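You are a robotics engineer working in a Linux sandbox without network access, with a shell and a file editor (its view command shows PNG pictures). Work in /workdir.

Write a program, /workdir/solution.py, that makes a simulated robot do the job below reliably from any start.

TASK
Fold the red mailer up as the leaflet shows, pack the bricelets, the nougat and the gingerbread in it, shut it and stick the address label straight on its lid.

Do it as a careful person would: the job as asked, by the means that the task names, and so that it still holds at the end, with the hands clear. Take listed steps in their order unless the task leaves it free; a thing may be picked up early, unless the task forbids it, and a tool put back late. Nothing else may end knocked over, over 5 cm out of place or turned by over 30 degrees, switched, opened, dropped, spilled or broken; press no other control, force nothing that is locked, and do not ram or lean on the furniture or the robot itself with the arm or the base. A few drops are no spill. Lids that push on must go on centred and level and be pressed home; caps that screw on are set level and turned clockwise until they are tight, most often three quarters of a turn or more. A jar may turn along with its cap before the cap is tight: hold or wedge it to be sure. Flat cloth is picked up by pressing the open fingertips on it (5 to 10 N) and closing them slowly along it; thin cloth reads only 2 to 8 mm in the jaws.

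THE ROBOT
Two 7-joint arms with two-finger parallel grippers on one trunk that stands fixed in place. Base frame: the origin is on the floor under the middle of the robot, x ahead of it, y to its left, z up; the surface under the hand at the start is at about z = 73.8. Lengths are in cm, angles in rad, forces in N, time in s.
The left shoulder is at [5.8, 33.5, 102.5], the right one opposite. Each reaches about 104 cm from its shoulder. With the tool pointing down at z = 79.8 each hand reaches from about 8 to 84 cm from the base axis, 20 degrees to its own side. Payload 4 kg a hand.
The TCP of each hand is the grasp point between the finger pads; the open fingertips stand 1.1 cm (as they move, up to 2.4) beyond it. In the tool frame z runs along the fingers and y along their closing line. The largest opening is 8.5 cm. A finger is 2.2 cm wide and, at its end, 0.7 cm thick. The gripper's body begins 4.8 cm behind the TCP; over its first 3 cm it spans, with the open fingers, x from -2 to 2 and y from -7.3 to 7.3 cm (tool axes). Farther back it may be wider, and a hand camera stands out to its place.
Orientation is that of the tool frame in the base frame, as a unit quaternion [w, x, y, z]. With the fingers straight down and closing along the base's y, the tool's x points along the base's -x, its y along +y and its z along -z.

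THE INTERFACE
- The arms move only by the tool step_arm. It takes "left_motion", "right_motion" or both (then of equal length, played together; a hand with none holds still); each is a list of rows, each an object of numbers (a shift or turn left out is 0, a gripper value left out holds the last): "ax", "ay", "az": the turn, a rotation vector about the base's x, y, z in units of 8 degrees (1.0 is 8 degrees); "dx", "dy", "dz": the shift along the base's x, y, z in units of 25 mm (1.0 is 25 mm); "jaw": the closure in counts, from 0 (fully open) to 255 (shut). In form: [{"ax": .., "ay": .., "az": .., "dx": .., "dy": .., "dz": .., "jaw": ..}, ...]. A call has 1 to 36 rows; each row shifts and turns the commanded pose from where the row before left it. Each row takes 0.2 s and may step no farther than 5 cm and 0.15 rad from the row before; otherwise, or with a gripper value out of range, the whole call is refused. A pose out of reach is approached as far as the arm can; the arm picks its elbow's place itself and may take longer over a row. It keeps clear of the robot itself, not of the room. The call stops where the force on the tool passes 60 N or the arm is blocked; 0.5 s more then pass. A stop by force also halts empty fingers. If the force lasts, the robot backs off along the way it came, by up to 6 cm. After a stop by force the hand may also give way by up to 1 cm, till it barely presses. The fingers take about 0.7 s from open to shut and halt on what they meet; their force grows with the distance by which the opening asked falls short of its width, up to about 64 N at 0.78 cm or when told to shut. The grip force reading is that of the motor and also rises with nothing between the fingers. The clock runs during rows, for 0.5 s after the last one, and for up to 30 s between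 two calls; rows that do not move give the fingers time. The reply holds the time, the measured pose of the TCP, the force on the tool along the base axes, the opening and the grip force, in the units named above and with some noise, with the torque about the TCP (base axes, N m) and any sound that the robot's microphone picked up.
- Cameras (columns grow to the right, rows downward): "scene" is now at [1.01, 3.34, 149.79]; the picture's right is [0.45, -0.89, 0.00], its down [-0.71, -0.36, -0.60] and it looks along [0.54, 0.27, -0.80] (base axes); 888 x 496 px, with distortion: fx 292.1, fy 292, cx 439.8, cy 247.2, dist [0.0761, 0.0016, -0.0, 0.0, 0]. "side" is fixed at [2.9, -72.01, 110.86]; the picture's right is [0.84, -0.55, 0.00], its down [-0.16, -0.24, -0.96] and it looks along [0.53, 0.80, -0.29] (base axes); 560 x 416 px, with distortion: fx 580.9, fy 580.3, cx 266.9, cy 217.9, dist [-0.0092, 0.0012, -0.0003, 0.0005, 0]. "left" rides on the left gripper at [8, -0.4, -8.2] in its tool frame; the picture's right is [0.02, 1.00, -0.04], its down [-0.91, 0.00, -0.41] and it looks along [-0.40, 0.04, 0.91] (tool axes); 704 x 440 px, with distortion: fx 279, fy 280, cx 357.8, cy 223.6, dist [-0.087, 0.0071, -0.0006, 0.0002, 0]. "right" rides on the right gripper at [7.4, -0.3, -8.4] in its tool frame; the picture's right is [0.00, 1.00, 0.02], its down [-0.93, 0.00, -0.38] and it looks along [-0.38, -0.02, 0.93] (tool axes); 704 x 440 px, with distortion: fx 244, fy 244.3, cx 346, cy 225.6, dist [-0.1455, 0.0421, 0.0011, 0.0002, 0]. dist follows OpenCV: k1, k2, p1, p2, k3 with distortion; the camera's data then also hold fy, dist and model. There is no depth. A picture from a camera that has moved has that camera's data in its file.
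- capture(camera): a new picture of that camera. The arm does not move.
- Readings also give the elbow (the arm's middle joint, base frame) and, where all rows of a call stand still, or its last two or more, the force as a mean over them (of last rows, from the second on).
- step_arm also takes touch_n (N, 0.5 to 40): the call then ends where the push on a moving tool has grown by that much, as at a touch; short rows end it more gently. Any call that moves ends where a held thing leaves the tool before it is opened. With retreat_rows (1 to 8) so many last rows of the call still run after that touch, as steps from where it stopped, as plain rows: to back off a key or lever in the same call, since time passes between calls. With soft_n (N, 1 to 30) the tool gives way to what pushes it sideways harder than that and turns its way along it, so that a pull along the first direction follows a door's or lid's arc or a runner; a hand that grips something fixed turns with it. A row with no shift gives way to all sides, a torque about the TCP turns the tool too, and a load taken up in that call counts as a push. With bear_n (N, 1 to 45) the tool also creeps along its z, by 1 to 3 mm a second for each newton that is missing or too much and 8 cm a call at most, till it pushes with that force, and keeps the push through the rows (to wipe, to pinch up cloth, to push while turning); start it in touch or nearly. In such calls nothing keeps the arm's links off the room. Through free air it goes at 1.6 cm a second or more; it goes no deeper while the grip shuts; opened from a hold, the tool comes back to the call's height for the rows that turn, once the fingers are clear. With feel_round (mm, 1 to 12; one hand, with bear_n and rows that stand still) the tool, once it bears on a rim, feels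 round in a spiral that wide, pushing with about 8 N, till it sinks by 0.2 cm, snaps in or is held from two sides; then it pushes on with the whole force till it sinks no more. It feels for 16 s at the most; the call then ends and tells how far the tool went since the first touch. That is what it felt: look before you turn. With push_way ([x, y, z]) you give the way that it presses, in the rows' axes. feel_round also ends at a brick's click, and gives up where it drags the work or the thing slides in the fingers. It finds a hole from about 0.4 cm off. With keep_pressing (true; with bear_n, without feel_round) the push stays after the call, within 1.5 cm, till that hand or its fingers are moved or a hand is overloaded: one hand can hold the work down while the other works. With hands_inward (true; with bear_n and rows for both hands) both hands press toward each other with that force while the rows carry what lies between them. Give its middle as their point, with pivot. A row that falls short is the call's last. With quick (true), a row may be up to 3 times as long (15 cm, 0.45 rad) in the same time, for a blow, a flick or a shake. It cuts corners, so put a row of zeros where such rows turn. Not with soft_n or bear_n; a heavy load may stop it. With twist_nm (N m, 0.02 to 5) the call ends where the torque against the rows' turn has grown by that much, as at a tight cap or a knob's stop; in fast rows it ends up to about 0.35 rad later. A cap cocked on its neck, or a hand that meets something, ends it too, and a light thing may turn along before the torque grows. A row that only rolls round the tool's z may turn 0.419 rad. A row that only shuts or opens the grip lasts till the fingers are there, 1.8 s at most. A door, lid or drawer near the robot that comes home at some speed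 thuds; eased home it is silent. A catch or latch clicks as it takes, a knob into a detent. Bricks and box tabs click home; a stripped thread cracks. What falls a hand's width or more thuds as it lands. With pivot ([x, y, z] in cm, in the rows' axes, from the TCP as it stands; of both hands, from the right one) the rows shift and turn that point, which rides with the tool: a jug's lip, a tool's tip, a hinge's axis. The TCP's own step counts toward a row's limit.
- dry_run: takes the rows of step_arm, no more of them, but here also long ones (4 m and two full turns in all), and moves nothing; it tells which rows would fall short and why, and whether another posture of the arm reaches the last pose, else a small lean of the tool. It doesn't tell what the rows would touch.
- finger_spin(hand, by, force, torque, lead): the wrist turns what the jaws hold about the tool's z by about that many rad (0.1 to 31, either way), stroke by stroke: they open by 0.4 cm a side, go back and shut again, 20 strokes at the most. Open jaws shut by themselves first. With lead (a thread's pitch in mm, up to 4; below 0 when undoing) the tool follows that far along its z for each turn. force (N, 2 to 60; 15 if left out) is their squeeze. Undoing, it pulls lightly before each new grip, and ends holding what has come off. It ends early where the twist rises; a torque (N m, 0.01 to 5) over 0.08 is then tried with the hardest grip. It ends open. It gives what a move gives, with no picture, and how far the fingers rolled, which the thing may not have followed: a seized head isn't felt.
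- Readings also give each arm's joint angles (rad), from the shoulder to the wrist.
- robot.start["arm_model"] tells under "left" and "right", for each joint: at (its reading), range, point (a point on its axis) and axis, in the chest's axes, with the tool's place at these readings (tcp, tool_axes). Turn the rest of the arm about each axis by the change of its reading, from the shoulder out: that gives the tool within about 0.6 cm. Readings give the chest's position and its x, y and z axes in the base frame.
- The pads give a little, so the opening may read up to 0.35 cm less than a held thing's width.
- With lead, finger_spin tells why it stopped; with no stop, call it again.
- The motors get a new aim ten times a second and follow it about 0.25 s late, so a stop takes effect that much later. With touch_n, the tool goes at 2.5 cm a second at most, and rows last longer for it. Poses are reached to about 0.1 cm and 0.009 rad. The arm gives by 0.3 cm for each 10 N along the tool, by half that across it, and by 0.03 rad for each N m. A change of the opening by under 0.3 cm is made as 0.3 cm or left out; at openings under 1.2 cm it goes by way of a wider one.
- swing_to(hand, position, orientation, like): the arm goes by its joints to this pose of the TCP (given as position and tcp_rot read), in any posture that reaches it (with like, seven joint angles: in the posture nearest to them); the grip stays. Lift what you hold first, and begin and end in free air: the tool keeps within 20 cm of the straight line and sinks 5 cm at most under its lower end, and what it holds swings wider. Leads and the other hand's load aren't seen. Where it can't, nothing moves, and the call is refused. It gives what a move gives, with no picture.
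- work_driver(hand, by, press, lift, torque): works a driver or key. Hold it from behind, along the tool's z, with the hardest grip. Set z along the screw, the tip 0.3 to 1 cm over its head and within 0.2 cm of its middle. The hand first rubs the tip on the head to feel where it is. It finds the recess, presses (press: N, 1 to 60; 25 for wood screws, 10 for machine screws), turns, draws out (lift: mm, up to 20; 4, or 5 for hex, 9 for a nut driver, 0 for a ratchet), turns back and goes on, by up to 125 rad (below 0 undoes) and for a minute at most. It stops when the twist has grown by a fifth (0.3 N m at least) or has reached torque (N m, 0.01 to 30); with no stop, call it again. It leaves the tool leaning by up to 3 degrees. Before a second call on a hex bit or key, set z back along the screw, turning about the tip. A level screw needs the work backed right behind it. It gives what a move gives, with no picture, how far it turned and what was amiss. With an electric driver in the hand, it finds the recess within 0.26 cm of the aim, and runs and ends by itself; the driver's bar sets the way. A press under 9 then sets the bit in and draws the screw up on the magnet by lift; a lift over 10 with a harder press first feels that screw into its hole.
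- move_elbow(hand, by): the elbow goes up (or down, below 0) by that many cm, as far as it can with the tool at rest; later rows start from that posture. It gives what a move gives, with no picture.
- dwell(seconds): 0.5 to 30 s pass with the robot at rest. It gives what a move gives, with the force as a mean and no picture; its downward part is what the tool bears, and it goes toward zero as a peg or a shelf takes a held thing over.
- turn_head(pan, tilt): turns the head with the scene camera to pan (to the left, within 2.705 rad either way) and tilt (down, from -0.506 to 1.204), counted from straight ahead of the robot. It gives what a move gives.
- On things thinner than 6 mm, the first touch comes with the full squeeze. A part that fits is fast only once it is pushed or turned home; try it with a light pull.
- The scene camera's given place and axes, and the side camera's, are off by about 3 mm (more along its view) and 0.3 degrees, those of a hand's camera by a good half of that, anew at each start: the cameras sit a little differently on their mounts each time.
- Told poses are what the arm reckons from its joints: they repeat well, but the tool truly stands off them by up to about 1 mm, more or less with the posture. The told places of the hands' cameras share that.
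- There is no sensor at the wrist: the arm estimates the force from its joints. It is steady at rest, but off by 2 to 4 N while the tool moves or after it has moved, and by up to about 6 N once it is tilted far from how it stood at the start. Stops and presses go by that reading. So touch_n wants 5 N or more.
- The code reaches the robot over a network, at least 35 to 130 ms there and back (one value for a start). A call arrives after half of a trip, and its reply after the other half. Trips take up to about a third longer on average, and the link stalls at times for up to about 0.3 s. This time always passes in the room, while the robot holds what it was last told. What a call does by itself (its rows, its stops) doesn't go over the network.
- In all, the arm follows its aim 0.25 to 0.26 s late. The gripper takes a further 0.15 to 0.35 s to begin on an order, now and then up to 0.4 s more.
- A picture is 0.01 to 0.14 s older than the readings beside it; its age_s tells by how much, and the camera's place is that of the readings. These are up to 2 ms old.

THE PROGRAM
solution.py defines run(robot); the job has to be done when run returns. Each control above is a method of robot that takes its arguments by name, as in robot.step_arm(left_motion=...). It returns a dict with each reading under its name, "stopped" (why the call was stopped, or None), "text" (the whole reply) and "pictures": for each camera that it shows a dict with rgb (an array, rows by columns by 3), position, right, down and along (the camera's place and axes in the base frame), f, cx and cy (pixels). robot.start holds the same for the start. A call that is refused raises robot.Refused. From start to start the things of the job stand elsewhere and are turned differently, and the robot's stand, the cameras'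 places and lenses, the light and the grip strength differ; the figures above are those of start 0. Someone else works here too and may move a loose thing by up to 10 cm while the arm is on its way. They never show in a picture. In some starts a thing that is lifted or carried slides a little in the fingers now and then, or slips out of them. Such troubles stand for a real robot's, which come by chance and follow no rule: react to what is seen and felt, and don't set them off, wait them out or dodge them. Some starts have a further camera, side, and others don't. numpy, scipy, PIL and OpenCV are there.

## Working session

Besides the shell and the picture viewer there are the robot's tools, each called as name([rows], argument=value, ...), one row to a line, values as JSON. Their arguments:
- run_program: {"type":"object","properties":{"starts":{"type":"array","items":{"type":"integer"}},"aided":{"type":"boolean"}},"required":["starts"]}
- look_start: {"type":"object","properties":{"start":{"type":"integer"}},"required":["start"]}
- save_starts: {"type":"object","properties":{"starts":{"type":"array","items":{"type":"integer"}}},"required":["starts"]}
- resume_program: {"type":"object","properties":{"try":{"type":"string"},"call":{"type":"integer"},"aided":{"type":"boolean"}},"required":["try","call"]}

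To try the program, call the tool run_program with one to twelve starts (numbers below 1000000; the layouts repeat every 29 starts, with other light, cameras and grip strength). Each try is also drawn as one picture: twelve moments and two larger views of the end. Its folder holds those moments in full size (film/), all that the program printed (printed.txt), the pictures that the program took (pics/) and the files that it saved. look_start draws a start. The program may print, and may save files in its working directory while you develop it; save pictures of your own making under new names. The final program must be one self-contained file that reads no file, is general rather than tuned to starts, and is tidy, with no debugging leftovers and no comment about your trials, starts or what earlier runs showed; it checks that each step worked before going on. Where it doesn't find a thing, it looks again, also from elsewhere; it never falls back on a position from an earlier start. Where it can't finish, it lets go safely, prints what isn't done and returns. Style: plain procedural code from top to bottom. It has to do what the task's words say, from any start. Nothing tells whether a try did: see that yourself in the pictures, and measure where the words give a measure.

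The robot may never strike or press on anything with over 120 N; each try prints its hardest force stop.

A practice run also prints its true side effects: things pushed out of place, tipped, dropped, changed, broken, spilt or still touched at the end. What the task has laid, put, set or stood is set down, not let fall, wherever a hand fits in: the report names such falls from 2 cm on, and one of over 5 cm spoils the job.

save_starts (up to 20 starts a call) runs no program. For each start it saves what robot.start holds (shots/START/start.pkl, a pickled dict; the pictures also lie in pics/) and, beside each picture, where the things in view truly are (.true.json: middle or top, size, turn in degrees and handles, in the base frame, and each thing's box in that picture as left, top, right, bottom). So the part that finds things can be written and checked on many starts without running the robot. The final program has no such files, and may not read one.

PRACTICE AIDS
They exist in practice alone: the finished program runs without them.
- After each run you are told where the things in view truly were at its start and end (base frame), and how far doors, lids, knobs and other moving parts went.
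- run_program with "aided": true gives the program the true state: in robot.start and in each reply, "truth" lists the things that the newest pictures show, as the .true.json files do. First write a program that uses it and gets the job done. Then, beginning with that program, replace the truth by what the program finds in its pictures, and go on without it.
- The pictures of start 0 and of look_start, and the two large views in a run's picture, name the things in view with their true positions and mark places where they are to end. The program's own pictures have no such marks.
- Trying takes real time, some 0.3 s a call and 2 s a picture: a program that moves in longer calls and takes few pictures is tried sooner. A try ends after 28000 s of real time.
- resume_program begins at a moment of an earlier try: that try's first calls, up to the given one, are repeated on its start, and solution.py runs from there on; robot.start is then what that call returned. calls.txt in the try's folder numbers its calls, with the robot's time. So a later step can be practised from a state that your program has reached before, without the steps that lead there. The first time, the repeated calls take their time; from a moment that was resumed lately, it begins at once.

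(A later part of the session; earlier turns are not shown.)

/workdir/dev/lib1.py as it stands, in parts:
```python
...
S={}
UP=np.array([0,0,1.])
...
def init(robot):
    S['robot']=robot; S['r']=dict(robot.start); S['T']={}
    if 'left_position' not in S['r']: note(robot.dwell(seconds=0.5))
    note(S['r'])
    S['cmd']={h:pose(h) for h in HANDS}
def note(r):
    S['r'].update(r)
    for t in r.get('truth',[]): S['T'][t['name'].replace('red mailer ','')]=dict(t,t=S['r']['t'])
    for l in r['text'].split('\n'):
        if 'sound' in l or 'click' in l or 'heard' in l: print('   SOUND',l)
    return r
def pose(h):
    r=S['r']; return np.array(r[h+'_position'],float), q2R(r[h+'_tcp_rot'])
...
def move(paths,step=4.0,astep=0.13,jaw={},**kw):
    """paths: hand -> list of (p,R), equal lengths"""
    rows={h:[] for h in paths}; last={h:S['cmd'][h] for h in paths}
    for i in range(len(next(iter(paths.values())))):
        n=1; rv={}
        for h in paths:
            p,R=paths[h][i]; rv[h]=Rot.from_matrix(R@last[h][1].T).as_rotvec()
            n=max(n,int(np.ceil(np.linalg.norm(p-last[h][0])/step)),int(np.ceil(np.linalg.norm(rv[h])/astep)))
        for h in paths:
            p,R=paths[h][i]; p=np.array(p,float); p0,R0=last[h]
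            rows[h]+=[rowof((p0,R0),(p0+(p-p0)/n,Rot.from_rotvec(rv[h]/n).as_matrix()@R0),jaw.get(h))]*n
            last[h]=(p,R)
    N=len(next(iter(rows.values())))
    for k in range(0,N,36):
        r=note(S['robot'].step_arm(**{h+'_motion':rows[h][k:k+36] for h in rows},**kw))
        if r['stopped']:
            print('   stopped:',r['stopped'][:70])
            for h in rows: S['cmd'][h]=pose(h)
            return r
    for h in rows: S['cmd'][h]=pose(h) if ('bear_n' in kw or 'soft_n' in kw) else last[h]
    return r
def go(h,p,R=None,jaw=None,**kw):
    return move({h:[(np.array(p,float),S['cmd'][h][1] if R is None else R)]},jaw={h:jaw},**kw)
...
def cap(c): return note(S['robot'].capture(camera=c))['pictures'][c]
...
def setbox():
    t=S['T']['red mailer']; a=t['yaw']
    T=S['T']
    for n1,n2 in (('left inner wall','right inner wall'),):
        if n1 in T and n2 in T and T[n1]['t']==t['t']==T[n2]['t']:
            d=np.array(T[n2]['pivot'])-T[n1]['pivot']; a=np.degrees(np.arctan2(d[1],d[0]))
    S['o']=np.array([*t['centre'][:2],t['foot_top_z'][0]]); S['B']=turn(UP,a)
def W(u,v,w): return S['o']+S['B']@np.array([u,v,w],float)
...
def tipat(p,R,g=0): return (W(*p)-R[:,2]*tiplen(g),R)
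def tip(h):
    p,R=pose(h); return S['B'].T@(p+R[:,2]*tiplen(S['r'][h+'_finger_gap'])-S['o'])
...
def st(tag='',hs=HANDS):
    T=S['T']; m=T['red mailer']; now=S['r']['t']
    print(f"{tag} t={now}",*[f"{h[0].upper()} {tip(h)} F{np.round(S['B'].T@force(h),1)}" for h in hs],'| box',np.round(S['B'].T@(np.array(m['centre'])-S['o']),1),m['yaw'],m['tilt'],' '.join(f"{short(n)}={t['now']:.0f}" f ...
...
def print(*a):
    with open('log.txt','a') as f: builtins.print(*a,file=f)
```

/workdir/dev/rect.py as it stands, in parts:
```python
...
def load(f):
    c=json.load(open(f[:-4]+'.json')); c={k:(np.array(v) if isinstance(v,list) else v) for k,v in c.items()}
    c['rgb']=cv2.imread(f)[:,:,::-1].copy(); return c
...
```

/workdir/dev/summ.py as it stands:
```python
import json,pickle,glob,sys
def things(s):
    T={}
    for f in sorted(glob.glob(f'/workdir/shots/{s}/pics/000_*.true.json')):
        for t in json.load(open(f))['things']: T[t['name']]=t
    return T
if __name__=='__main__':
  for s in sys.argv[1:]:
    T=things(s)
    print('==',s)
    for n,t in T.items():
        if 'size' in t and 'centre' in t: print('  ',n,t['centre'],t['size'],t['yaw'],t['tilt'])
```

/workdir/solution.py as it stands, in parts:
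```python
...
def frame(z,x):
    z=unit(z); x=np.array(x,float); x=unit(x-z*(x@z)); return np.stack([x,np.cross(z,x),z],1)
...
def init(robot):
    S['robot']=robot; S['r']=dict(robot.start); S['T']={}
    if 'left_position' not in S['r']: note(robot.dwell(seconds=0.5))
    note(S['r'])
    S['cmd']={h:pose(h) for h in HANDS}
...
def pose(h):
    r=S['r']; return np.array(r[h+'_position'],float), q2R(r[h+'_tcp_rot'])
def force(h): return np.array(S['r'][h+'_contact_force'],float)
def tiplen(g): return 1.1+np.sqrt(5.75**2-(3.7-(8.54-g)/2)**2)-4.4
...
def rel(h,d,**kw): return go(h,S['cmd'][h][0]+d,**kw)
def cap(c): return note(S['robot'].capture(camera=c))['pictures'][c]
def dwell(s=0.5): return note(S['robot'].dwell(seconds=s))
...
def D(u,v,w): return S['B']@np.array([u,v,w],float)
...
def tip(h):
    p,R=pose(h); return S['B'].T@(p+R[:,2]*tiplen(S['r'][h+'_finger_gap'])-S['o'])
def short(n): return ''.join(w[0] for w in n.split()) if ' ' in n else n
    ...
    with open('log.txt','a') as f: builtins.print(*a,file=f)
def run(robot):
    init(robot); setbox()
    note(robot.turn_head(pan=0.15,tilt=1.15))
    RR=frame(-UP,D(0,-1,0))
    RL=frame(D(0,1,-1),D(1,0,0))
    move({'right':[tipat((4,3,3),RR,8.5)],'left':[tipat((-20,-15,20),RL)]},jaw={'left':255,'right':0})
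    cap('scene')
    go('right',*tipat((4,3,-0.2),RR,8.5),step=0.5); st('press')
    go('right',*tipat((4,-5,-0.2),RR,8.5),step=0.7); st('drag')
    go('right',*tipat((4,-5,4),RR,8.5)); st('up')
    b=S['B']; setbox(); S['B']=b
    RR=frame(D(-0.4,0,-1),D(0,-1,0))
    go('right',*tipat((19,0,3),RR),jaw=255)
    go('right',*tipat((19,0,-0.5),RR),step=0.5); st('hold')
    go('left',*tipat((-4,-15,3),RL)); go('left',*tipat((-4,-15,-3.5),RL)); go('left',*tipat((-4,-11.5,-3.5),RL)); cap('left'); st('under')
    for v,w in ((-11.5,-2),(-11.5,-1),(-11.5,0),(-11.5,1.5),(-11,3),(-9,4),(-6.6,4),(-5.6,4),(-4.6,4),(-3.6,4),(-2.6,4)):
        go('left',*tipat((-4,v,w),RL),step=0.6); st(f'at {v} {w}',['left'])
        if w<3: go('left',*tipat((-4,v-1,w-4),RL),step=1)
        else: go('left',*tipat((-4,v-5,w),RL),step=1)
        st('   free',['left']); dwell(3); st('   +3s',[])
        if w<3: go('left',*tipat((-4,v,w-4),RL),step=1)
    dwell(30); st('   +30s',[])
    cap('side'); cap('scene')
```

run_program(starts=[0], aided=true)

```text
start 0: the program ran to its end; ended at 140 s after 52 calls; force stops 0; side effects: none; picture: runs/009_start0/film.png
truly, at the start (base frame, cm): red mailer middle [41.3, 10.6, 73.9], turned -86.0 degrees; bricelets middle [34.7, -22.1, 74.6], turned -73.0 degrees; red mailer inside top [41.7, 10.7, 74.0], turned -86.0 degrees; nougat middle [46.8, -25.9, 74.6], turned 56.0 degrees; gingerbread middle [57.8, -21.2, 74.6], turned 56.0 degrees; address label middle [48.0, 40.5, 81.3], turned -64.0 degrees; red mailer left back ear middle [49.8, 22.9, 73.9], turned to 0.0 degrees (shut 90.0, open 0.0); red mailer left outer wall middle [40.4, 23.6, 73.9], turned to -0.0 degrees (shut 90.0, open 0.0); red mailer left wall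 top middle [40.2, 27.4, 73.9], turned to 0.0 degrees (shut 90.0, open 0.0); red mailer left lid wing middle [59.4, 23.1, 73.9], turned to 0.0 degrees (shut 90.0, open 0.0); red mailer left inner wall middle [40.0, 31.1, 73.9], turned to 0.0 degrees (shut 90.0, open 0.0); label feeder middle [51.4, 42.2, 77.5], turned -64.0 degrees; red mailer back wall middle [50.7, 11.2, 73.9], turned to -0.0 degrees (shut 90.0, open 0.0); red mailer right inner wall middle [42.6, -9.9, 73.9], turned to 0.0 degrees (shut 90.0, open 0.0); red mailer lid middle [60.0, 11.8, 73.9], turned to 0.0 degrees (shut 90.0, open 0.0); red mailer right wall top middle [42.4, -6.1, 73.9], turned to 0.0 degrees (shut 90.0, open 0.0)
truly, at the end (base frame, cm): red mailer middle [41.3, 10.6, 73.9], turned -86.0 degrees; bricelets middle [34.7, -22.1, 74.6], turned -73.0 degrees; red mailer inside top [41.7, 10.7, 74.0], turned -86.0 degrees; nougat middle [46.8, -25.9, 74.6], turned 56.0 degrees; gingerbread middle [57.8, -21.2, 74.6], turned 56.0 degrees; address label middle [48.0, 40.5, 81.3], turned -64.0 degrees; red mailer right inner wall middle [42.6, -9.9, 73.9], turned to 0.0 degrees (shut 90.0, open 0.0); red mailer right wall top middle [42.4, -6.1, 73.9], turned to 0.0 degrees (shut 90.0, open 0.0); red mailer right outer wall middle [42.1, -2.3, 73.9], turned to -0.0 degrees (shut 90.0, open 0.0); red mailer right back ear middle [51.3, -0.5, 73.9], turned to 0.0 degrees (shut 90.0, open 0.0); red mailer right front ear middle [32.8, -1.6, 73.9], turned to -0.0 degrees (shut 90.0, open 0.0); red mailer right lid wing middle [60.8, 0.6, 73.9], turned to 0.0 degrees (shut 90.0, open 0.0); red mailer back wall middle [50.7, 11.2, 73.9], turned to -0.0 degrees (shut 90.0, open 0.0);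 red mailer front wall middle [31.9, 10.0, 73.9], turned to 0.0 degrees (shut 90.0, open 0.0); red mailer left wall top middle [40.2, 27.4, 73.9], turned to 0.0 degrees (shut 90.0, open 0.0); red mailer left inner wall middle [40.0, 31.1, 73.9], turned to 0.0 degrees (shut 90.0, open 0.0)
truly, parts that move: red mailer left back ear turns from 90 (shut) to 0 (open) degrees: 0 at the start, 0 to 0 on the way, 0 at the end; red mailer left outer wall turns from 90 (shut) to 0 (open) degrees: -0 at the start, -0 to -0 on the way, -0 at the end; red mailer left wall top turns from 90 (shut) to 0 (open) degrees: 0 at the start, 0 to 0 on the way, 0 at the end; red mailer left lid wing turns from 90 (shut) to 0 (open) degrees: 0 at the start, 0 to 0 on the way, 0 at the end; red mailer left inner wall turns from 90 (shut) to 0 (open) degrees: 0 at the start, 0 to 0 on the way, 0 at the end; red mailer back wall turns from 90 (shut) to 0 (open) degrees: -0 at the start, -0 to -0 on the way, -0 at the end; red mailer right inner wall turns from 90 (shut) to 0 (open) degrees: 0 at the start, 0 to 0 on the way, 0 at the end; red mailer lid turns from 90 (shut) to 0 (open) degrees: 0 at the start, 0 to 0 on the way, 0 at the end
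```

```bash
cd /workdir; cat $(dev/L)/log.txt
```

```text
press t=6.7 L [-17.23  -7.29  22.38] F[0.1 1.2 2.8] R [11.95  4.09  7.26] F[-0.6  0.1  0.9] | box [0.  0.  0.1] -86.0 0 
drag t=9.7 L [-17.23  -7.29  22.38] F[0.3 1.3 2.9] R [11.91 -4.02  7.28] F[0.3 0.6 0.6] | box [0.  0.  0.1] -86.0 0 
up t=10.8 L [-17.23  -7.29  22.38] F[0.2 1.2 3.3] R [11.93 -3.97 11.53] F[-0.2 -1.4  0.8] | box [0.  0.  0.1] -86.0 0 
hold t=14.4 L [-17.23  -7.28  22.38] F[0.2 1.3 2.5] R [26.88  0.95  6.98] F[0.2 0.5 1.5] | box [0.  0.  0.1] -86.0 0 
under t=17.1 L [-16.94  -3.72  21.99] F[ 0.6 -0.2  1.5] R [26.89  0.99  7.02] F[0.9 1.7 1. ] | box [0.  0.  0.1] -86.0 0 
at -11.5 -2 t=18.4 L [-16.9   -3.69  23.47] F[0.4 1.  0.4] | box [0.  0.  0.1] -86.0 0 
   free t=20.1 L [-16.88  -4.5   20.25] F[1. 1. 3.] | box [0.  0.  0.1] -86.0 0 
   +3s t=23.7 | box [0.  0.  0.1] -86.0 0 
at -11.5 -1 t=27.2 L [-16.9   -3.51  25.35] F[-0.9 -0.6  0.2] | box [0.  0.  0.1] -86.0 0 
   free t=28.8 L [-16.9   -4.47  21.33] F[-0.6  1.1  2. ] | box [0.  0.  0.1] -86.0 0 
   +3s t=32.5 | box [0.  0.  0.1] -86.0 0 
at -11.5 0 t=35.9 L [-16.92  -3.47  26.33] F[0.5 1.4 0.2] | box [0.  0.  0.1] -86.0 0 
   free t=37.6 L [-16.91  -4.48  22.34] F[0.1 0.3 1.5] | box [0.  0.  0.1] -86.0 0 
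   +3s t=41.2 | box [0.  0.  0.1] -86.0 0 
at -11.5 1.5 t=44.9 L [-16.91  -3.43  27.86] F[ 0.4  0.3 -0.5] | box [0.  0.  0.1] -86.0 0 
   free t=46.5 L [-16.92  -4.48  23.81] F[0.6 2.  2.3] | box [0.  0.  0.1] -86.0 0 
   +3s t=50.1 | box [0.  0.  0.1] -86.0 0 
at -11 3 t=53.8 L [-16.87  -3.    29.39] F[ 0.1  0.2 -0.6] | box [0.  0.  0.1] -86.0 0 
   free t=55.7 L [-16.83  -7.95  29.37] F[0.4 1.8 1.2] | box [0.  0.  0.1] -86.0 0 
   +3s t=59.3 | box [0.  0.  0.1] -86.0 0 
at -9 4 t=62.3 L [-16.88  -1.    30.35] F[ 0.7 -1.5  0.3] | box [0.  0.  0.1] -86.0 0 
   free t=64.2 L [-16.98  -5.97  30.34] F[1.1 1.5 1.8] | box [0.  0.  0.1] -86.0 0 
   +3s t=67.8 | box [0.  0.  0.1] -86.0 0 
at -6.6 4 t=71.0 L [-16.97   1.48  30.3 ] F[ 0.2 -1.1  1.5] | box [0.  0.  0.1] -86.0 0 
   free t=72.9 L [-16.98  -3.52  30.36] F[0.  1.7 1.1] | box [0.  0.  0.1] -86.0 0 
   +3s t=76.5 | box [0.  0.  0.1] -86.0 0 
at -5.6 4 t=79.3 L [-17.12   2.46  30.34] F[ 0.6 -0.1  1.2] | box [0.  0.  0.1] -86.0 0 
   free t=81.2 L [-17.07  -2.55  30.32] F[-0.3  1.4  1.2] | box [0.  0.  0.1] -86.0 0 
   +3s t=84.8 | box [0.  0.  0.1] -86.0 0 
at -4.6 4 t=87.5 L [-17.09   3.46  30.36] F[ 1.1 -0.6  1. ] | box [0.  0.  0.1] -86.0 0 
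   free t=89.5 L [-17.12  -1.55  30.33] F[0.5 2.5 1. ] | box [0.  0.  0.1] -86.0 0 
   +3s t=93.1 | box [0.  0.  0.1] -86.0 0 
at -3.6 4 t=96.0 L [-17.17   4.49  30.3 ] F[-0.  -1.6  1.5] | box [0.  0.  0.1] -86.0 0 
   free t=97.8 L [-17.15  -0.57  30.33] F[1.  1.4 0.7] | box [0.  0.  0.1] -86.0 0 
   +3s t=101.4 | box [0.  0.  0.1] -86.0 0 
at -2.6 4 t=104.1 L [-17.19   5.53  30.3 ] F[ 1.  -0.1  2. ] | box [0.  0.  0.1] -86.0 0 
   free t=105.9 L [-17.16   0.46  30.37] F[-0.7  2.5  0.4] | box [0.  0.  0.1] -86.0 0 
   +3s t=109.5 | box [0.  0.  0.1] -86.0 0 
   +30s t=140.2 | box [0.  0.  0.1] -86.0 0 
```

```bash
cd /workdir; python3 - <<'E'
s=open('dev/lib1.py').read()
s=s.replace("        if 'sound' in l or 'click' in l or 'heard' in l: print('   SOUND',l)","        if l!='taken' and not l.startswith(('t:','left_','right_','chest','head pan','stopped in row')) and 'joints allow' not in l: print('   TEXT',l[:300])")
s=s.replace("if ('bear_n' in kw or 'soft_n' in kw) else","if ('bear_n' in kw or 'soft_n' in kw or np.linalg.norm(pose(h)[0]-last[h][0])>1.5) else")
open('dev/lib1.py','w').write(s)
r=open('solution.py').read(); r=r[r.index('def run(robot)'):]
r=r.replace("    move({'right':[tipat((4,3,3),RR,8.5)],'left':[tipat((-20,-15,20),RL)]},jaw={'left':255,'right':0})","    go('left',*tipat((-25,-10,22),RL),jaw=255); print(S['r']['left_joint angles']); go('right',*tipat((4,3,3),RR,8.5)); st('above'); assert abs(tip('left')[0]+25)<1")
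open('solution.py','w').write(s+r)
E
```

```text
(no output)
```

run_program(starts=[0], aided=true)

```text
start 0: the program crashed; ended at 8 s after 3 calls; force stops 0; side effects: none; picture: runs/010_start0/film.png
truly, at the start (base frame, cm): red mailer middle [41.3, 10.6, 73.9], turned -86.0 degrees; bricelets middle [34.7, -22.1, 74.6], turned -73.0 degrees; red mailer inside top [41.7, 10.7, 74.0], turned -86.0 degrees; nougat middle [46.8, -25.9, 74.6], turned 56.0 degrees; gingerbread middle [57.8, -21.2, 74.6], turned 56.0 degrees; address label middle [48.0, 40.5, 81.3], turned -64.0 degrees; red mailer left back ear middle [49.8, 22.9, 73.9], turned to 0.0 degrees (shut 90.0, open 0.0); red mailer left outer wall middle [40.4, 23.6, 73.9], turned to -0.0 degrees (shut 90.0, open 0.0); red mailer left wall top middle [40.2, 27.4, 73.9], turned to 0.0 degrees (shut 90.0, open 0.0); red mailer left lid wing middle [59.4, 23.1, 73.9], turned to 0.0 degrees (shut 90.0, open 0.0); red mailer left inner wall middle [40.0, 31.1, 73.9], turned to 0.0 degrees (shut 90.0, open 0.0); label feeder middle [51.4, 42.2, 77.5], turned -64.0 degrees; red mailer back wall middle [50.7, 11.2, 73.9], turned to -0.0 degrees (shut 90.0, open 0.0); red mailer right inner wall middle [42.6, -9.9, 73.9], turned to 0.0 degrees (shut 90.0, open 0.0); red mailer lid middle [60.0, 11.8, 73.9], turned to 0.0 degrees (shut 90.0, open 0.0); red mailer right wall top middle [42.4, -6.1, 73.9], turned to 0.0 degrees (shut 90.0, open 0.0)
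truly, at the end (base frame, cm): red mailer middle [41.3, 10.6, 73.9], turned -86.0 degrees; bricelets middle [34.7, -22.1, 74.6], turned -73.0 degrees; red mailer inside top [41.7, 10.7, 74.0], turned -86.0 degrees; nougat middle [46.8, -25.9, 74.6], turned 56.0 degrees; gingerbread middle [57.8, -21.2, 74.6], turned 56.0 degrees; address label middle [48.0, 40.5, 81.3], turned -64.0 degrees; red mailer back wall middle [50.7, 11.2, 73.9], turned to -0.0 degrees (shut 90.0, open 0.0); red mailer right outer wall middle [42.1, -2.3, 73.9], turned to -0.0 degrees (shut 90.0, open 0.0); red mailer right back ear middle [51.3, -0.5, 73.9], turned to 0.0 degrees (shut 90.0, open 0.0); red mailer right wall top middle [42.4, -6.1, 73.9], turned to 0.0 degrees (shut 90.0, open 0.0); red mailer front wall middle [31.9, 10.0, 73.9], turned to 0.0 degrees (shut 90.0, open 0.0); red mailer right front ear middle [32.8, -1.6, 73.9], turned to -0.0 degrees (shut 90.0, open 0.0); red mailer lid middle [60.0, 11.8, 73.9], turned to 0.0 degrees (shut 90.0, open 0.0); red mailer right inner wall middle [42.6, -9.9, 73.9], turned to 0.0 degrees (shut 90.0, open 0.0); red mailer left back ear middle [49.8, 22.9, 73.9], turned to 0.0 degrees (shut 90.0, open 0.0); red mailer right lid wing middle [60.8, 0.6, 73.9], turned to 0.0 degrees (shut 90.0, open 0.0)
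truly, parts that move: red mailer left back ear turns from 90 (shut) to 0 (open) degrees: 0 at the start, 0 to 0 on the way, 0 at the end; red mailer left outer wall turns from 90 (shut) to 0 (open) degrees: -0 at the start, -0 to -0 on the way, -0 at the end; red mailer left wall top turns from 90 (shut) to 0 (open) degrees: 0 at the start, 0 to 0 on the way, 0 at the end; red mailer left lid wing turns from 90 (shut) to 0 (open) degrees: 0 at the start, 0 to 0 on the way, 0 at the end; red mailer left inner wall turns from 90 (shut) to 0 (open) degrees: 0 at the start, 0 to 0 on the way, 0 at the end; red mailer back wall turns from 90 (shut) to 0 (open) degrees: -0 at the start, -0 to -0 on the way, -0 at the end; red mailer right inner wall turns from 90 (shut) to 0 (open) degrees: 0 at the start, 0 to 0 on the way, 0 at the end; red mailer lid turns from 90 (shut) to 0 (open) degrees: 0 at the start, 0 to 0 on the way, 0 at the end
Traceback (most recent call last):
  File "solution.py", line 88, in run
    go('left',*tipat((-25,-10,22),RL),jaw=255); print(S['r']['left_joint angles']); go('right',*tipat((4,3,3),RR,8.5)); st('above'); assert abs(tip('left')[0]+25)<1
                                                                                                                                            ^^^^^^^^^^^^^^^^^^^^^^^^
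AssertionError
```

```bash
cd /workdir; cat $(dev/L)/log.txt | head -14
```

```text
   TEXT left hand out of reach, approached as far as the arm can: row 11 (row 11: joint 4, 7 at its end (1 is at the shoulder); short by 0.9 cm and 0.07 rad)
[-0.906, -0.469, -0.361, 2.534, -0.876, 0.733, 3.068]
above t=7.6 L [-21.56  -5.26  23.4 ] F[0.6 1.1 2.6] R [4.15 2.98 3.07] F[ 0.3 -0.3 -0.9] | box [0.  0.  0.1] -86.0 0 
```

```bash
cd /workdir; cat > dev/fake.py <<'E'
"""Kinematics-only stand-in for the robot: python3 dev/fake.py start [file]"""
import numpy as np, pickle, sys, json, runpy, os
sys.path.insert(0,'/workdir/dev')
from scipy.spatial.transform import Rotation as Rot
from summ import things
def rod(a,t):
    K=np.array([[0,-a[2],a[1]],[a[2],0,-a[0]],[-a[1],a[0],0]]); return np.eye(3)+np.sin(t)*K+(1-np.cos(t))*K@K
class Arm:
    def __init__(s,m,chest):
        s.at=np.array(m['at']); s.lim=np.array(m['range']); s.pt=np.array(m['point'])+chest; s.ax=np.array(m['axis']); s.ax/=np.linalg.norm(s.ax,axis=1)[:,None]
        s.tcp=np.array(m['tcp'])+chest; s.R0=Rot.from_matrix(np.array(m['tool_axes']).T).as_matrix(); s.q=s.at.copy()
    def fk(s,q):
        R=np.eye(3); t=np.zeros(3); P=[];A=[]
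        for i in range(7):
            P.append(R@s.pt[i]+t); A.append(R@s.ax[i]); Ri=rod(s.ax[i],q[i]-s.at[i]); t=t+R@(s.pt[i]-Ri@s.pt[i]); R=R@Ri
        return R@s.tcp+t,R@s.R0,np.array(P),np.array(A)
    def ik(s,p,R,q=None,n=40):
        q=(s.q if q is None else q).copy()
        for it in range(n):
            p0,R0,P,A=s.fk(q); e=np.r_[(p-p0)/30,Rot.from_matrix(R@R0.T).as_rotvec()]
            if np.linalg.norm(e)<1e-4: break
            J=np.vstack([np.cross(A,p0-P).T/30,A.T]); free=np.ones(7)
            for k in range(3):
                Jf=J*free; dq=Jf.T@np.linalg.solve(Jf@Jf.T+1e-3*np.eye(6),e)
                bad=((q<=s.lim[:,0]+1e-6)&(dq<0))|((q>=s.lim[:,1]-1e-6)&(dq>0))
                if not bad.any(): break
                free[bad]=0
            q=np.clip(q+dq*min(1,0.3/max(1e-9,abs(dq).max())),s.lim[:,0],s.lim[:,1])
        return q,np.linalg.norm(e[:3])*30,np.linalg.norm(e[3:])
def segdist(a,b,c,d):
    t=np.linspace(0,1,12)[:,None]; return np.linalg.norm((a+(b-a)*t)[:,None]-(c+(d-c)*t)[None],axis=2).min()
class Fake:
    class Refused(Exception): pass
    def __init__(s,n):
        s.start=pickle.load(open(f'/workdir/shots/{n}/start.pkl','rb')); s.T=things(n); s.start['truth']=list(s.T.values())
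        s.arm={h:Arm(s.start['arm_model'][h],np.array(s.start['chest position'])) for h in ('left','right')}
        s.cmd={h:a.fk(a.q)[:2] for h,a in s.arm.items()}; s.gap={'left':8.51,'right':8.51}; s.t=0; s.n=0
    def reply(s,text=''):
        r=dict(stopped=None,text=text or 'taken',t=round(s.t,1),truth=s.start['truth'],pictures={})
        for h,a in s.arm.items():
            p,R,P,A=a.fk(a.q); q=Rot.from_matrix(R).as_quat()
            r.update({h+'_position':list(p),h+'_tcp_rot':[q[3],*q[:3]],h+'_contact_force':[0,0,0],h+'_torque':[0,0,0],h+'_finger_gap':s.gap[h],h+'_grip_force':0,h+'_joint angles':list(np.round(a.q,3)),h+'_elbow':list(P[3])})
        return r
    def clear(s):
        L=[]
        for h,a in s.arm.items():
            p,R,P,A=a.fk(a.q); L.append([(P[1],P[3]),(P[3],P[5]),(P[5],p-12*R[:,2])])
        return min(segdist(*x,*y) for x in L[0] for y in L[1])-9.5
    def step_arm(s,left_motion=None,right_motion=None,**kw):
        M={h:m for h,m in (('left',left_motion),('right',right_motion)) if m}; s.n+=1; msg={}
        for i in range(len(next(iter(M.values())))):
            for h,m in M.items():
                w=m[i]; p,R=s.cmd[h]; d=np.array([w.get(k,0) for k in ('dx','dy','dz')])*2.5; rv=np.radians([8*w.get(k,0) for k in ('ax','ay','az')])
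                assert np.linalg.norm(d)<=5 and np.linalg.norm(rv)<=0.15
                s.cmd[h]=(p+d,Rot.from_rotvec(rv).as_matrix()@R); a=s.arm[h]; a.q,ep,er=a.ik(*s.cmd[h])
                if 'jaw' in w: s.gap[h]=8.51*(1-w['jaw']/255)
                if ep>0.2 or er>0.02: msg[h]=f'{h} short row {i} {ep:.1f}cm {er:.2f}rad q={np.round(a.q,2)}'
            c=s.clear()
            if c<2: msg['c']=f'arms close {c:.1f}'
            s.t+=0.2
        s.t+=0.6
        if msg: print('FAKE call',s.n,*msg.values())
        for h in msg:
            if h in s.arm: s.cmd[h]=s.arm[h].fk(s.arm[h].q)[:2]
        return s.reply()
    def dwell(s,seconds): s.t+=seconds; s.n+=1; return s.reply()
    def turn_head(s,pan,tilt): s.n+=1; return s.reply()
    def capture(s,camera): s.n+=1; return dict(stopped=None,text='taken',pictures={camera:s.start['pictures'].get(camera)})
if __name__=='__main__':
    f=os.path.abspath(sys.argv[2] if len(sys.argv)>2 else '/workdir/solution.py'); os.makedirs('/tmp/fk',exist_ok=True); os.chdir('/tmp/fk')
    if os.path.exists('log.txt'): os.remove('log.txt')
    runpy.run_path(f)['run'](Fake(int(sys.argv[1])))
E
python3 - <<'E'
r=open('/workdir/solution.py').read()
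r=r.replace("RL=frame(D(0,1,-1),D(1,0,0))","RL=frame(D(0.4,0.7,-1),D(1,0,0))").replace("tipat((-25,-10,22),RL)","tipat((-20,0,22),RL)").replace("+25)<1","+20)<1")
open('/workdir/solution.py','w').write(r)
E
python3 dev/fake.py 0; python3 dev/fake.py 1;  head -3 /tmp/fk/log.txt
```

```text
FAKE call 10 left short row 7 9.4cm 0.37rad q=[-1.94 -1.5  -1.03  2.53 -1.4   2.04  3.05]
FAKE call 11 left short row 3 6.2cm 0.20rad q=[-0.63 -2.14 -1.5   2.53 -1.91  1.37  1.45]
FAKE call 12 left short row 1 6.4cm 0.19rad q=[-0.98 -2.02 -1.5   2.53 -2.05  1.4   1.82]
FAKE call 14 left short row 11 6.4cm 0.20rad q=[-1.04 -1.85 -1.5   2.53 -1.99  1.31  1.95]
FAKE call 15 left short row 7 6.0cm 0.17rad q=[-0.75 -2.2  -1.64  2.53 -2.16  1.37  1.58]
FAKE call 17 left short row 6 6.0cm 0.17rad q=[-0.85 -2.2  -1.62  2.53 -2.2   1.42  1.66]
FAKE call 18 left short row 15 6.4cm 0.21rad q=[-1.07 -1.74 -1.5   2.53 -1.94  1.26  2.02]
FAKE call 19 left short row 7 6.2cm 0.18rad q=[-0.79 -2.2  -1.54  2.53 -2.09  1.43  1.59]
FAKE call 21 left short row 6 6.2cm 0.18rad q=[-0.9  -2.2  -1.51  2.53 -2.13  1.48  1.67]
FAKE call 22 left short row 15 6.4cm 0.21rad q=[-1.1  -1.64 -1.5   2.53 -1.9   1.2   2.08]
FAKE call 23 left short row 7 6.3cm 0.19rad q=[-0.85 -2.12 -1.5   2.53 -2.04  1.42  1.66]
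FAKE call 25 left short row 6 6.3cm 0.19rad q=[-0.95 -2.08 -1.5   2.53 -2.08  1.43  1.77]
FAKE call 26 left short row 16 6.4cm 0.21rad q=[-1.12 -1.49 -1.5   2.53 -1.84  1.11  2.16]
FAKE call 27 left short row 7 6.4cm 0.20rad q=[-0.92 -1.94 -1.5   2.53 -1.97  1.32  1.8 ]
FAKE call 29 left short row 6 6.4cm 0.20rad q=[-1.02 -1.91 -1.5   2.53 -2.01  1.34  1.91]
FAKE call 30 left short row 15 6.2cm 0.21rad q=[-1.18 -1.34 -1.5   2.53 -1.79  1.04  2.26]
FAKE call 31 left short row 9 6.5cm 0.22rad q=[-0.75 -1.45 -1.5   2.53 -1.62  0.92  1.74]
FAKE call 33 left short row 16 5.7cm 0.19rad q=[-1.33 -1.24 -1.5   2.53 -1.81  1.07  2.46]
FAKE call 34 left short row 9 6.4cm 0.22rad q=[-0.93 -1.3  -1.5   2.53 -1.66  0.88  1.99]
FAKE call 36 left short row 15 5.0cm 0.17rad q=[-1.5  -1.25 -1.5   2.53 -1.86  1.2   2.62]
FAKE call 37 left short row 9 6.1cm 0.21rad q=[-1.13 -1.25 -1.5   2.53 -1.74  0.95  2.23]
FAKE call 39 left short row 11 4.7cm 0.16rad q=[-1.56 -1.27 -1.5   2.53 -1.88  1.25  2.67]
FAKE call 40 left short row 8 6.0cm 0.20rad q=[-1.21 -1.24 -1.5   2.53 -1.77  1.    2.32]
FAKE call 42 left short row 11 4.4cm 0.14rad q=[-1.61 -1.28 -1.5   2.53 -1.9   1.3   2.72]
FAKE call 43 left short row 8 5.8cm 0.20rad q=[-1.29 -1.24 -1.5   2.53 -1.79  1.04  2.41]
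FAKE call 45 left short row 10 4.1cm 0.13rad q=[-1.66 -1.3  -1.5   2.53 -1.92  1.35  2.76]
FAKE call 46 left short row 8 5.6cm 0.19rad q=[-1.36 -1.24 -1.5   2.53 -1.82  1.09  2.49]
FAKE call 48 left short row 9 3.7cm 0.12rad q=[-1.71 -1.32 -1.5   2.53 -1.94  1.4   2.79]
FAKE call 49 left short row 8 5.3cm 0.18rad q=[-1.43 -1.24 -1.5   2.53 -1.84  1.14  2.55]
FAKE call 10 left short row 2 0.2cm 0.01rad q=[ 0.99  0.19  0.38  2.53 -0.63 -0.25  1.47]
[np.float64(-0.299), np.float64(-0.006), np.float64(-0.561), np.float64(2.371), np.float64(-0.21), np.float64(0.099), np.float64(1.383)]
above t=6.0 L [-19.96   0.02  22.02] F[0. 0. 0.] R [4.03 3.   3.01] F[0. 0. 0.] | box [0.  0.  0.1] -77.0 0 
press t=8.0 L [-19.96   0.02  22.02] F[0. 0. 0.] R [ 4.03  3.   -0.19] F[0. 0. 0.] | box [0.  0.  0.1] -77.0 0 
```

```bash
cd /workdir; sed -i "s/if msg: print('FAKE call',s.n,\*msg.values())/s.nm=getattr(s,'nm',0)+bool(msg)\n        if msg and s.nm<8: print('FAKE call',s.n,*msg.values())/; s/list(np.round(a.q,3))/np.round(a.q,3).tolist()/" dev/fake.py; sed -i "s/RL=frame(D(0.4,0.7,-1),D(1,0,0))/RL=frame(D(0.7,0.6,-1),D(1,0,0))/" solution.py; python3 dev/fake.py 6
```

```text
(no output)
```

run_program(starts=[6], aided=true)

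```text
start 6: the program ran to its end; ended at 130 s after 53 calls; force stops 0; side effects: gp box right inner is still touched; picture: runs/011_start6/film.png
truly, at the start (base frame, cm): red mailer middle [58.0, 1.2, 75.0], turned -93.0 degrees; bricelets middle [49.7, -32.3, 75.7], turned -101.0 degrees; red mailer inside top [58.4, 1.1, 75.1], turned -93.0 degrees; nougat middle [58.0, -36.7, 75.7], turned -109.0 degrees; gingerbread middle [73.8, -37.2, 75.7], turned 1.0 degrees; address label middle [67.7, 35.7, 82.4], turned -60.0 degrees; red mailer left front ear middle [49.3, 13.3, 75.0], turned to -0.0 degrees (shut 90.0, open 0.0); red mailer front wall middle [48.6, 1.6, 75.0], turned to 0.0 degrees (shut 90.0, open 0.0); red mailer left outer wall middle [58.6, 14.1, 75.0], turned to -0.0 degrees (shut 90.0, open 0.0); red mailer left wall top middle [58.8, 17.9, 75.0], turned to 0.0 degrees (shut 90.0, open 0.0); red mailer right inner wall middle [57.1, -19.4, 75.0], turned to 0.0 degrees (shut 90.0, open 0.0); red mailer left inner wall middle [58.9, 21.7, 75.0], turned to 0.0 degrees (shut 90.0, open 0.0); red mailer right wall top middle [57.3, -15.6, 75.0], turned to 0.0 degrees (shut 90.0, open 0.0); red mailer right front ear middle [48.2, -10.1, 75.0], turned to -0.0 degrees (shut 90.0, open 0.0); red mailer right outer wall middle [57.5, -11.8, 75.0], turned to -0.0 degrees (shut 90.0, open 0.0); red mailer left back ear middle [67.8, 12.4, 75.0], turned to 0.0 degrees (shut 90.0, open 0.0)
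truly, at the end (base frame, cm): red mailer middle [51.0, 1.8, 75.0], turned -97.0 degrees; bricelets middle [49.7, -32.3, 75.7], turned -101.0 degrees; red mailer inside top [51.4, 1.8, 75.1], turned -97.0 degrees; nougat middle [58.0, -36.7, 75.7], turned -109.0 degrees; gingerbread middle [73.8, -37.2, 75.7], turned 1.0 degrees; address label middle [67.7, 35.7, 82.4], turned -60.0 degrees; red mailer right inner wall middle [48.3, -18.6, 75.0], turned to 0.3 degrees (shut 90.0, open 0.0); red mailer right wall top middle [48.8, -14.8, 75.0], turned to -0.3 degrees (shut 90.0, open 0.0); red mailer right outer wall middle [49.3, -11.0, 75.0], turned to 0.2 degrees (shut 90.0, open 0.0); red mailer front wall middle [41.7, 3.0, 74.3], turned to -11.1 degrees (shut 90.0, open 0.0); red mailer left front ear middle [43.3, 14.6, 74.5], turned to 1.0 degrees (shut 90.0, open 0.0); red mailer right back ear middle [58.7, -11.0, 75.0], turned to 0.5 degrees (shut 90.0, open 0.0); red mailer left outer wall middle [52.6, 14.7, 75.1], turned to -0.0 degrees (shut 90.0, open 0.0); red mailer right front ear middle [40.3, -8.6, 74.3], turned to 0.0 degrees (shut 90.0, open 0.0); red mailer left wall top middle [53.1, 18.5, 75.1], turned to -0.0 degrees (shut 90.0, open 0.0); red mailer left inner wall middle [53.6, 22.2, 75.1], turned to -0.0 degrees (shut 90.0, open 0.0)
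truly, parts that move: red mailer left front ear turns from 90 (shut) to 0 (open) degrees: -0 at the start, -0 to 1 on the way, 1 at the end; red mailer front wall turns from 90 (shut) to 0 (open) degrees: 0 at the start, -27.8 to 0 on the way, -11.1 at the end; red mailer left outer wall turns from 90 (shut) to 0 (open) degrees: -0 at the start, -0 to -0 on the way, -0 at the end; red mailer left wall top turns from 90 (shut) to 0 (open) degrees: 0 at the start, 0 to 0 on the way, -0 at the end; red mailer right inner wall turns from 90 (shut) to 0 (open) degrees: 0 at the start, 0 to 0.3 on the way, 0.3 at the end; red mailer left inner wall turns from 90 (shut) to 0 (open) degrees: 0 at the start, 0 to 0 on the way, -0 at the end; red mailer right wall top turns from 90 (shut) to 0 (open) degrees: 0 at the start, -0.3 to 0 on the way, -0.3 at the end; red mailer right front ear turns from 90 (shut) to 0 (open) degrees: -0 at the start, -0 to -0 on the way, 0 at the end
```

```bash
cd /workdir; cat $(dev/L)/log.txt
```

```text
[-0.656, 0.473, -0.695, 1.876, -0.639, 0.539, 2.349]
above t=7.5 L [-20.04  -0.01  22.05] F[-1.4 -1.2 -0.7] R [4.1  3.06 3.12] F[-1.9  0.2 -1.6] | box [0.  0.  0.1] -93.0 0 
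press t=9.6 L [-20.04  -0.02  22.06] F[-1.4 -1.2 -0.8] R [4.06 3.02 0.22] F[ 1.5 -1.9  6. ] | box [0.  0.  0.1] -93.0 0 
drag t=12.5 L [-20.04  -0.01  22.05] F[-1.4 -1.2 -0.7] R [ 4.05 -4.73  0.18] F[-1.2  4.1  5.9] | box [-0.3 -6.9  0.1] -98.0 0 
up t=14.3 L [-20.04  -0.01  22.05] F[-1.4 -1.2 -0.7] R [ 4.01 -5.06  3.91] F[ 0.1 -0.6 -1.1] | box [-0.3 -7.   0.1] -98.0 0 
hold t=18.1 L [-19.73   6.98  22.08] F[-1.  -0.2 -0.8] R [19.03 -0.03  0.18] F[ 2.8 -2.7 16.9] | box [0.  0.  0.1] -98.0 0 
   TEXT left hand out of reach, approached as far as the arm can: row 7 (row 7: joint 4 at its end (1 is at the shoulder); short by 1.4 cm and 0.0 rad)
   TEXT left hand out of reach, approached as far as the arm can: row 1 (row 1: joint 4 at its end (1 is at the shoulder); short by 3.0 cm and 0.0 rad)
   TEXT left hand out of reach, approached as far as the arm can: row 1 (row 1: joint 4 at its end (1 is at the shoulder); short by 2.1 cm and 0.0 rad)
under t=22.5 L [-7.52 -9.24  6.83] F[-1.4  0.  -0.7] R [19.03 -0.03  0.18] F[ 3.  -2.7 17.2] | box [0.  0.  0.1] -98.0 0 
   TEXT left hand out of reach, approached as far as the arm can: row 3 (row 3: joint 4 at its end (1 is at the shoulder); short by 0.7 cm and 0.0 rad)
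at -11.5 -2 t=23.7 L [-7.09 -9.31  5.79] F[-0.9 -0.3 -1.1] | box [0.  0.  0.1] -98.0 0 
   TEXT left hand out of reach, approached as far as the arm can: row 2 (row 2: joint 4 at its end (1 is at the shoulder); short by 1.0 cm and 0.0 rad)
   free t=24.7 L [-6.85 -9.39  4.8 ] F[-0.7 -0.1 -0.5] | box [0.  0.  0.1] -98.0 0 
   +3s t=28.2 | box [0.  0.  0.1] -98.0 0 
   TEXT left hand out of reach, approached as far as the arm can: row 3 (row 3: joint 4 at its end (1 is at the shoulder); short by 1.0 cm and 0.017 rad)
   TEXT left hand out of reach, approached as far as the arm can: row 3 (row 3: joint 4 at its end (1 is at the shoulder); short by 0.7 cm and 0.0 rad)
at -11.5 -1 t=30.6 L [-5.69 -9.77  2.17] F[-1.8 -1.4 -1.2] | box [0.  0.  0.1] -98.0 0 
   TEXT left hand out of reach, approached as far as the arm can: row 2 (row 2: joint 4 at its end (1 is at the shoulder); short by 1.0 cm and 0.0 rad)
   free t=31.6 L [-5.46 -9.94  1.23] F[-1.2 -0.3 -0.8] | box [0.  0.  0.1] -98.0 0 
   +3s t=35.1 | box [0.  0.  0.1] -98.0 0 
   TEXT left hand out of reach, approached as far as the arm can: row 3 (row 3: joint 4 at its end (1 is at the shoulder); short by 1.0 cm and 0.017 rad)
   TEXT left hand out of reach, approached as far as the arm can: row 1 (row 1: joint 4 at its end (1 is at the shoulder); short by 0.5 cm and 0.017 rad)
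at -11.5 0 t=37.0 L [ -4.85 -10.28  -0.51] F[-2.4 -0.7  1.7] | box [0.  0.  0.2] -97.0 0 fw=-16 lfe=1
   TEXT left hand out of reach, approached as far as the arm can: row 1 (row 1: joint 4 at its end (1 is at the shoulder); short by 0.5 cm and 0.0 rad)
   free t=37.8 L [ -4.66 -10.33  -0.84] F[-2.2 -0.7  1.7] | box [0.  0.  0.2] -97.0 0 fw=-20 lfe=1
   +3s t=41.4 | box [0.  0.  0.2] -97.0 0 fw=-20 lfe=1
   TEXT left hand out of reach, approached as far as the arm can: row 2 (row 2: joint 4 at its end (1 is at the shoulder); short by 0.9 cm and 0.017 rad)
   TEXT left hand out of reach, approached as far as the arm can: row 2 (row 2: joint 4 at its end (1 is at the shoulder); short by 0.7 cm and 0.017 rad)
at -11.5 1.5 t=43.3 L [ -4.26 -10.54  -1.28] F[-1.1 -1.7  1.1] | box [ 0.  -0.1  0.2] -97.0 0 fw=-24 lfe=1
   TEXT left hand out of reach, approached as far as the arm can: row 1 (row 1: joint 4 at its end (1 is at the shoulder); short by 0.7 cm and 0.017 rad)
   free t=44.1 L [ -4.27 -10.5   -1.26] F[-0.5 -0.2  2.1] | box [ 0.  -0.1  0.2] -97.0 0 fw=-24 lfe=1
   +3s t=47.7 | box [ 0.  -0.1  0.2] -97.0 0 fw=-24 lfe=1
   TEXT left hand out of reach, approached as far as the arm can: row 1 (row 1: joint 4 at its end (1 is at the shoulder); short by 0.7 cm and 0.017 rad)
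at -11 3 t=51.0 L [ -4.21 -10.05   3.97] F[-1.6 -0.6 -1. ] | box [ 0.  -0.1  0.1] -97.0 0 fw=-11 lfe=1
   TEXT left hand out of reach, approached as far as the arm can: row 1 (row 1: joint 4 at its end (1 is at the shoulder); short by 0.6 cm and 0.0 rad)
   free t=51.8 L [ -4.14 -10.26   3.92] F[-1.3 -1.  -1.4] | box [ 0.  -0.1  0.1] -97.0 0 fw=-11 lfe=1
   +3s t=55.3 | box [ 0.  -0.1  0.1] -97.0 0 fw=-11 lfe=1
at -9 4 t=56.5 L [-4.03 -9.01  3.99] F[-1.4 -1.4 -1.1] | box [ 0.  -0.1  0.1] -97.0 0 fw=-11 lfe=1
   TEXT left hand out of reach, approached as far as the arm can: row 2 (row 2: joint 4 at its end (1 is at the shoulder); short by 1.0 cm and 0.0 rad)
   free t=57.5 L [-3.94 -9.7   4.02] F[-1.7  0.2 -1. ] | box [ 0.  -0.1  0.1] -97.0 0 fw=-11 lfe=1
   +3s t=61.0 | box [ 0.  -0.1  0.1] -97.0 0 fw=-11 lfe=1
at -6.6 4 t=62.8 L [-4.08 -6.58  4.08] F[-1.7 -1.  -1.8] | box [ 0.  -0.1  0.1] -97.0 0 fw=-11 lfe=1
   TEXT left hand out of reach, approached as far as the arm can: row 5 (row 5: joint 4 at its end (1 is at the shoulder); short by 1.0 cm and 0.0 rad)
   free t=64.4 L [-4.   -9.8   4.05] F[-0.5 -1.  -0.4] | box [ 0.  -0.1  0.1] -97.0 0 fw=-11 lfe=1
   +3s t=67.9 | box [ 0.  -0.1  0.1] -97.0 0 fw=-11 lfe=1
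at -5.6 4 t=69.9 L [-4.04 -5.56  4.  ] F[-1.9 -1.1 -1.2] | box [ 0.  -0.1  0.1] -97.0 0 fw=-11 lfe=1
   TEXT left hand out of reach, approached as far as the arm can: row 6 (row 6: joint 4 at its end (1 is at the shoulder); short by 0.9 cm and 0.0 rad)
   free t=71.7 L [-4.   -9.72  3.95] F[-1.2 -1.4 -0.7] | box [ 0.  -0.1  0.1] -97.0 0 fw=-11 lfe=1
   +3s t=75.3 | box [0.  0.  0.1] -97.0 0 fw=-11 lfe=1
at -4.6 4 t=78.0 L [-4.04 -3.74  3.93] F[-0.3 -0.1 -1. ] | box [0.  0.  0.1] -97.0 0 fw=-11 lfe=1
   free t=79.8 L [-4.01 -8.73  4.03] F[-1.8 -0.2 -0.5] | box [0.  0.  0.1] -97.0 0 fw=-11 lfe=1
   +3s t=83.4 | box [0.  0.  0.1] -97.0 0 fw=-11 lfe=1
at -3.6 4 t=86.1 L [-4.14 -2.8   4.01] F[-1.1 -0.6 -0.8] | box [0.  0.  0.1] -97.0 0 fw=-11 lfe=1
   free t=87.9 L [-4.08 -7.81  3.93] F[-0.8 -0.8 -1.6] | box [0.  0.  0.1] -97.0 0 fw=-11 lfe=1
   +3s t=91.5 | box [0.  0.  0.1] -97.0 0 fw=-11 lfe=1
at -2.6 4 t=94.2 L [-4.18 -1.79  4.02] F[-1.8 -0.6 -2.5] | box [0.  0.  0.1] -97.0 0 fw=-11 lfe=1
   free t=96.0 L [-4.15 -6.81  4.03] F[-0.2 -1.4 -1.4] | box [0.  0.  0.1] -97.0 0 fw=-11 lfe=1
   +3s t=99.6 | box [0.  0.  0.1] -97.0 0 fw=-11 lfe=1
   +30s t=130.1 | box [0.  0.  0.1] -97.0 0 fw=-11 lfe=1
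```

```bash
cd /workdir
cat dev/lib1.py > solution.py; cat >> solution.py <<'E'
def run(robot):
    init(robot); setbox()
    note(robot.turn_head(pan=0.15,tilt=1.15))
    RV=frame(-UP,D(0.3,-1,0))
    go('left',*tipat((0,3,3),RV,8.5)); 
    cap('scene')
    go('left',*tipat((0,3,-0.5),RV,8.5),step=0.5); st('press')
    go('left',*tipat((0,-4,-0.5),RV,8.5),step=0.7); st('drag')
    go('left',*tipat((0,-4,4),RV,8.5)); st('up')
    b=S['B']; o=W(0,-7,0); setbox(); S['B']=b
    if np.linalg.norm(o-S['o'])>3: S['o']=o
    RH=frame(D(0,-0.2,-1),D(0.5,-1,0))
    go('left',*tipat((-19,2,3),RH),jaw=255)
    go('left',*tipat((-19,2,-0.4),RH),step=0.5); st('hold')
    R=frame(D(-0.1,0.55,-1),D(0,-1,0)); h='right'; u=4
    go(h,*tipat((u,-5,15),R),jaw=255); go(h,*tipat((u,-16,3),R)); go(h,*tipat((u,-14,-3.2),R)); go(h,*tipat((u,-12.6,-3.2),R)); cap(h); st('under'); print(S['r']['right_joint angles'])
    for v,w in ((-12.6,0),(-12.3,1.5),(-11.5,3),(-9.5,4),(-7,4),(-6,4),(-5,4),(-4,4),(-3,4)):
        go(h,*tipat((u,v,w),R),step=0.6); st(f'at {v} {w}',[h])
        if w<3: continue
        go(h,*tipat((u,v-4,w-1.5),R),step=1)
        st('   free',[h]); dwell(3); st('   +3s',[])
    dwell(30); st('   +30s',[])
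    cap('side'); cap('scene')
E
python3 dev/fake.py 0
```

```text
(no output)
```

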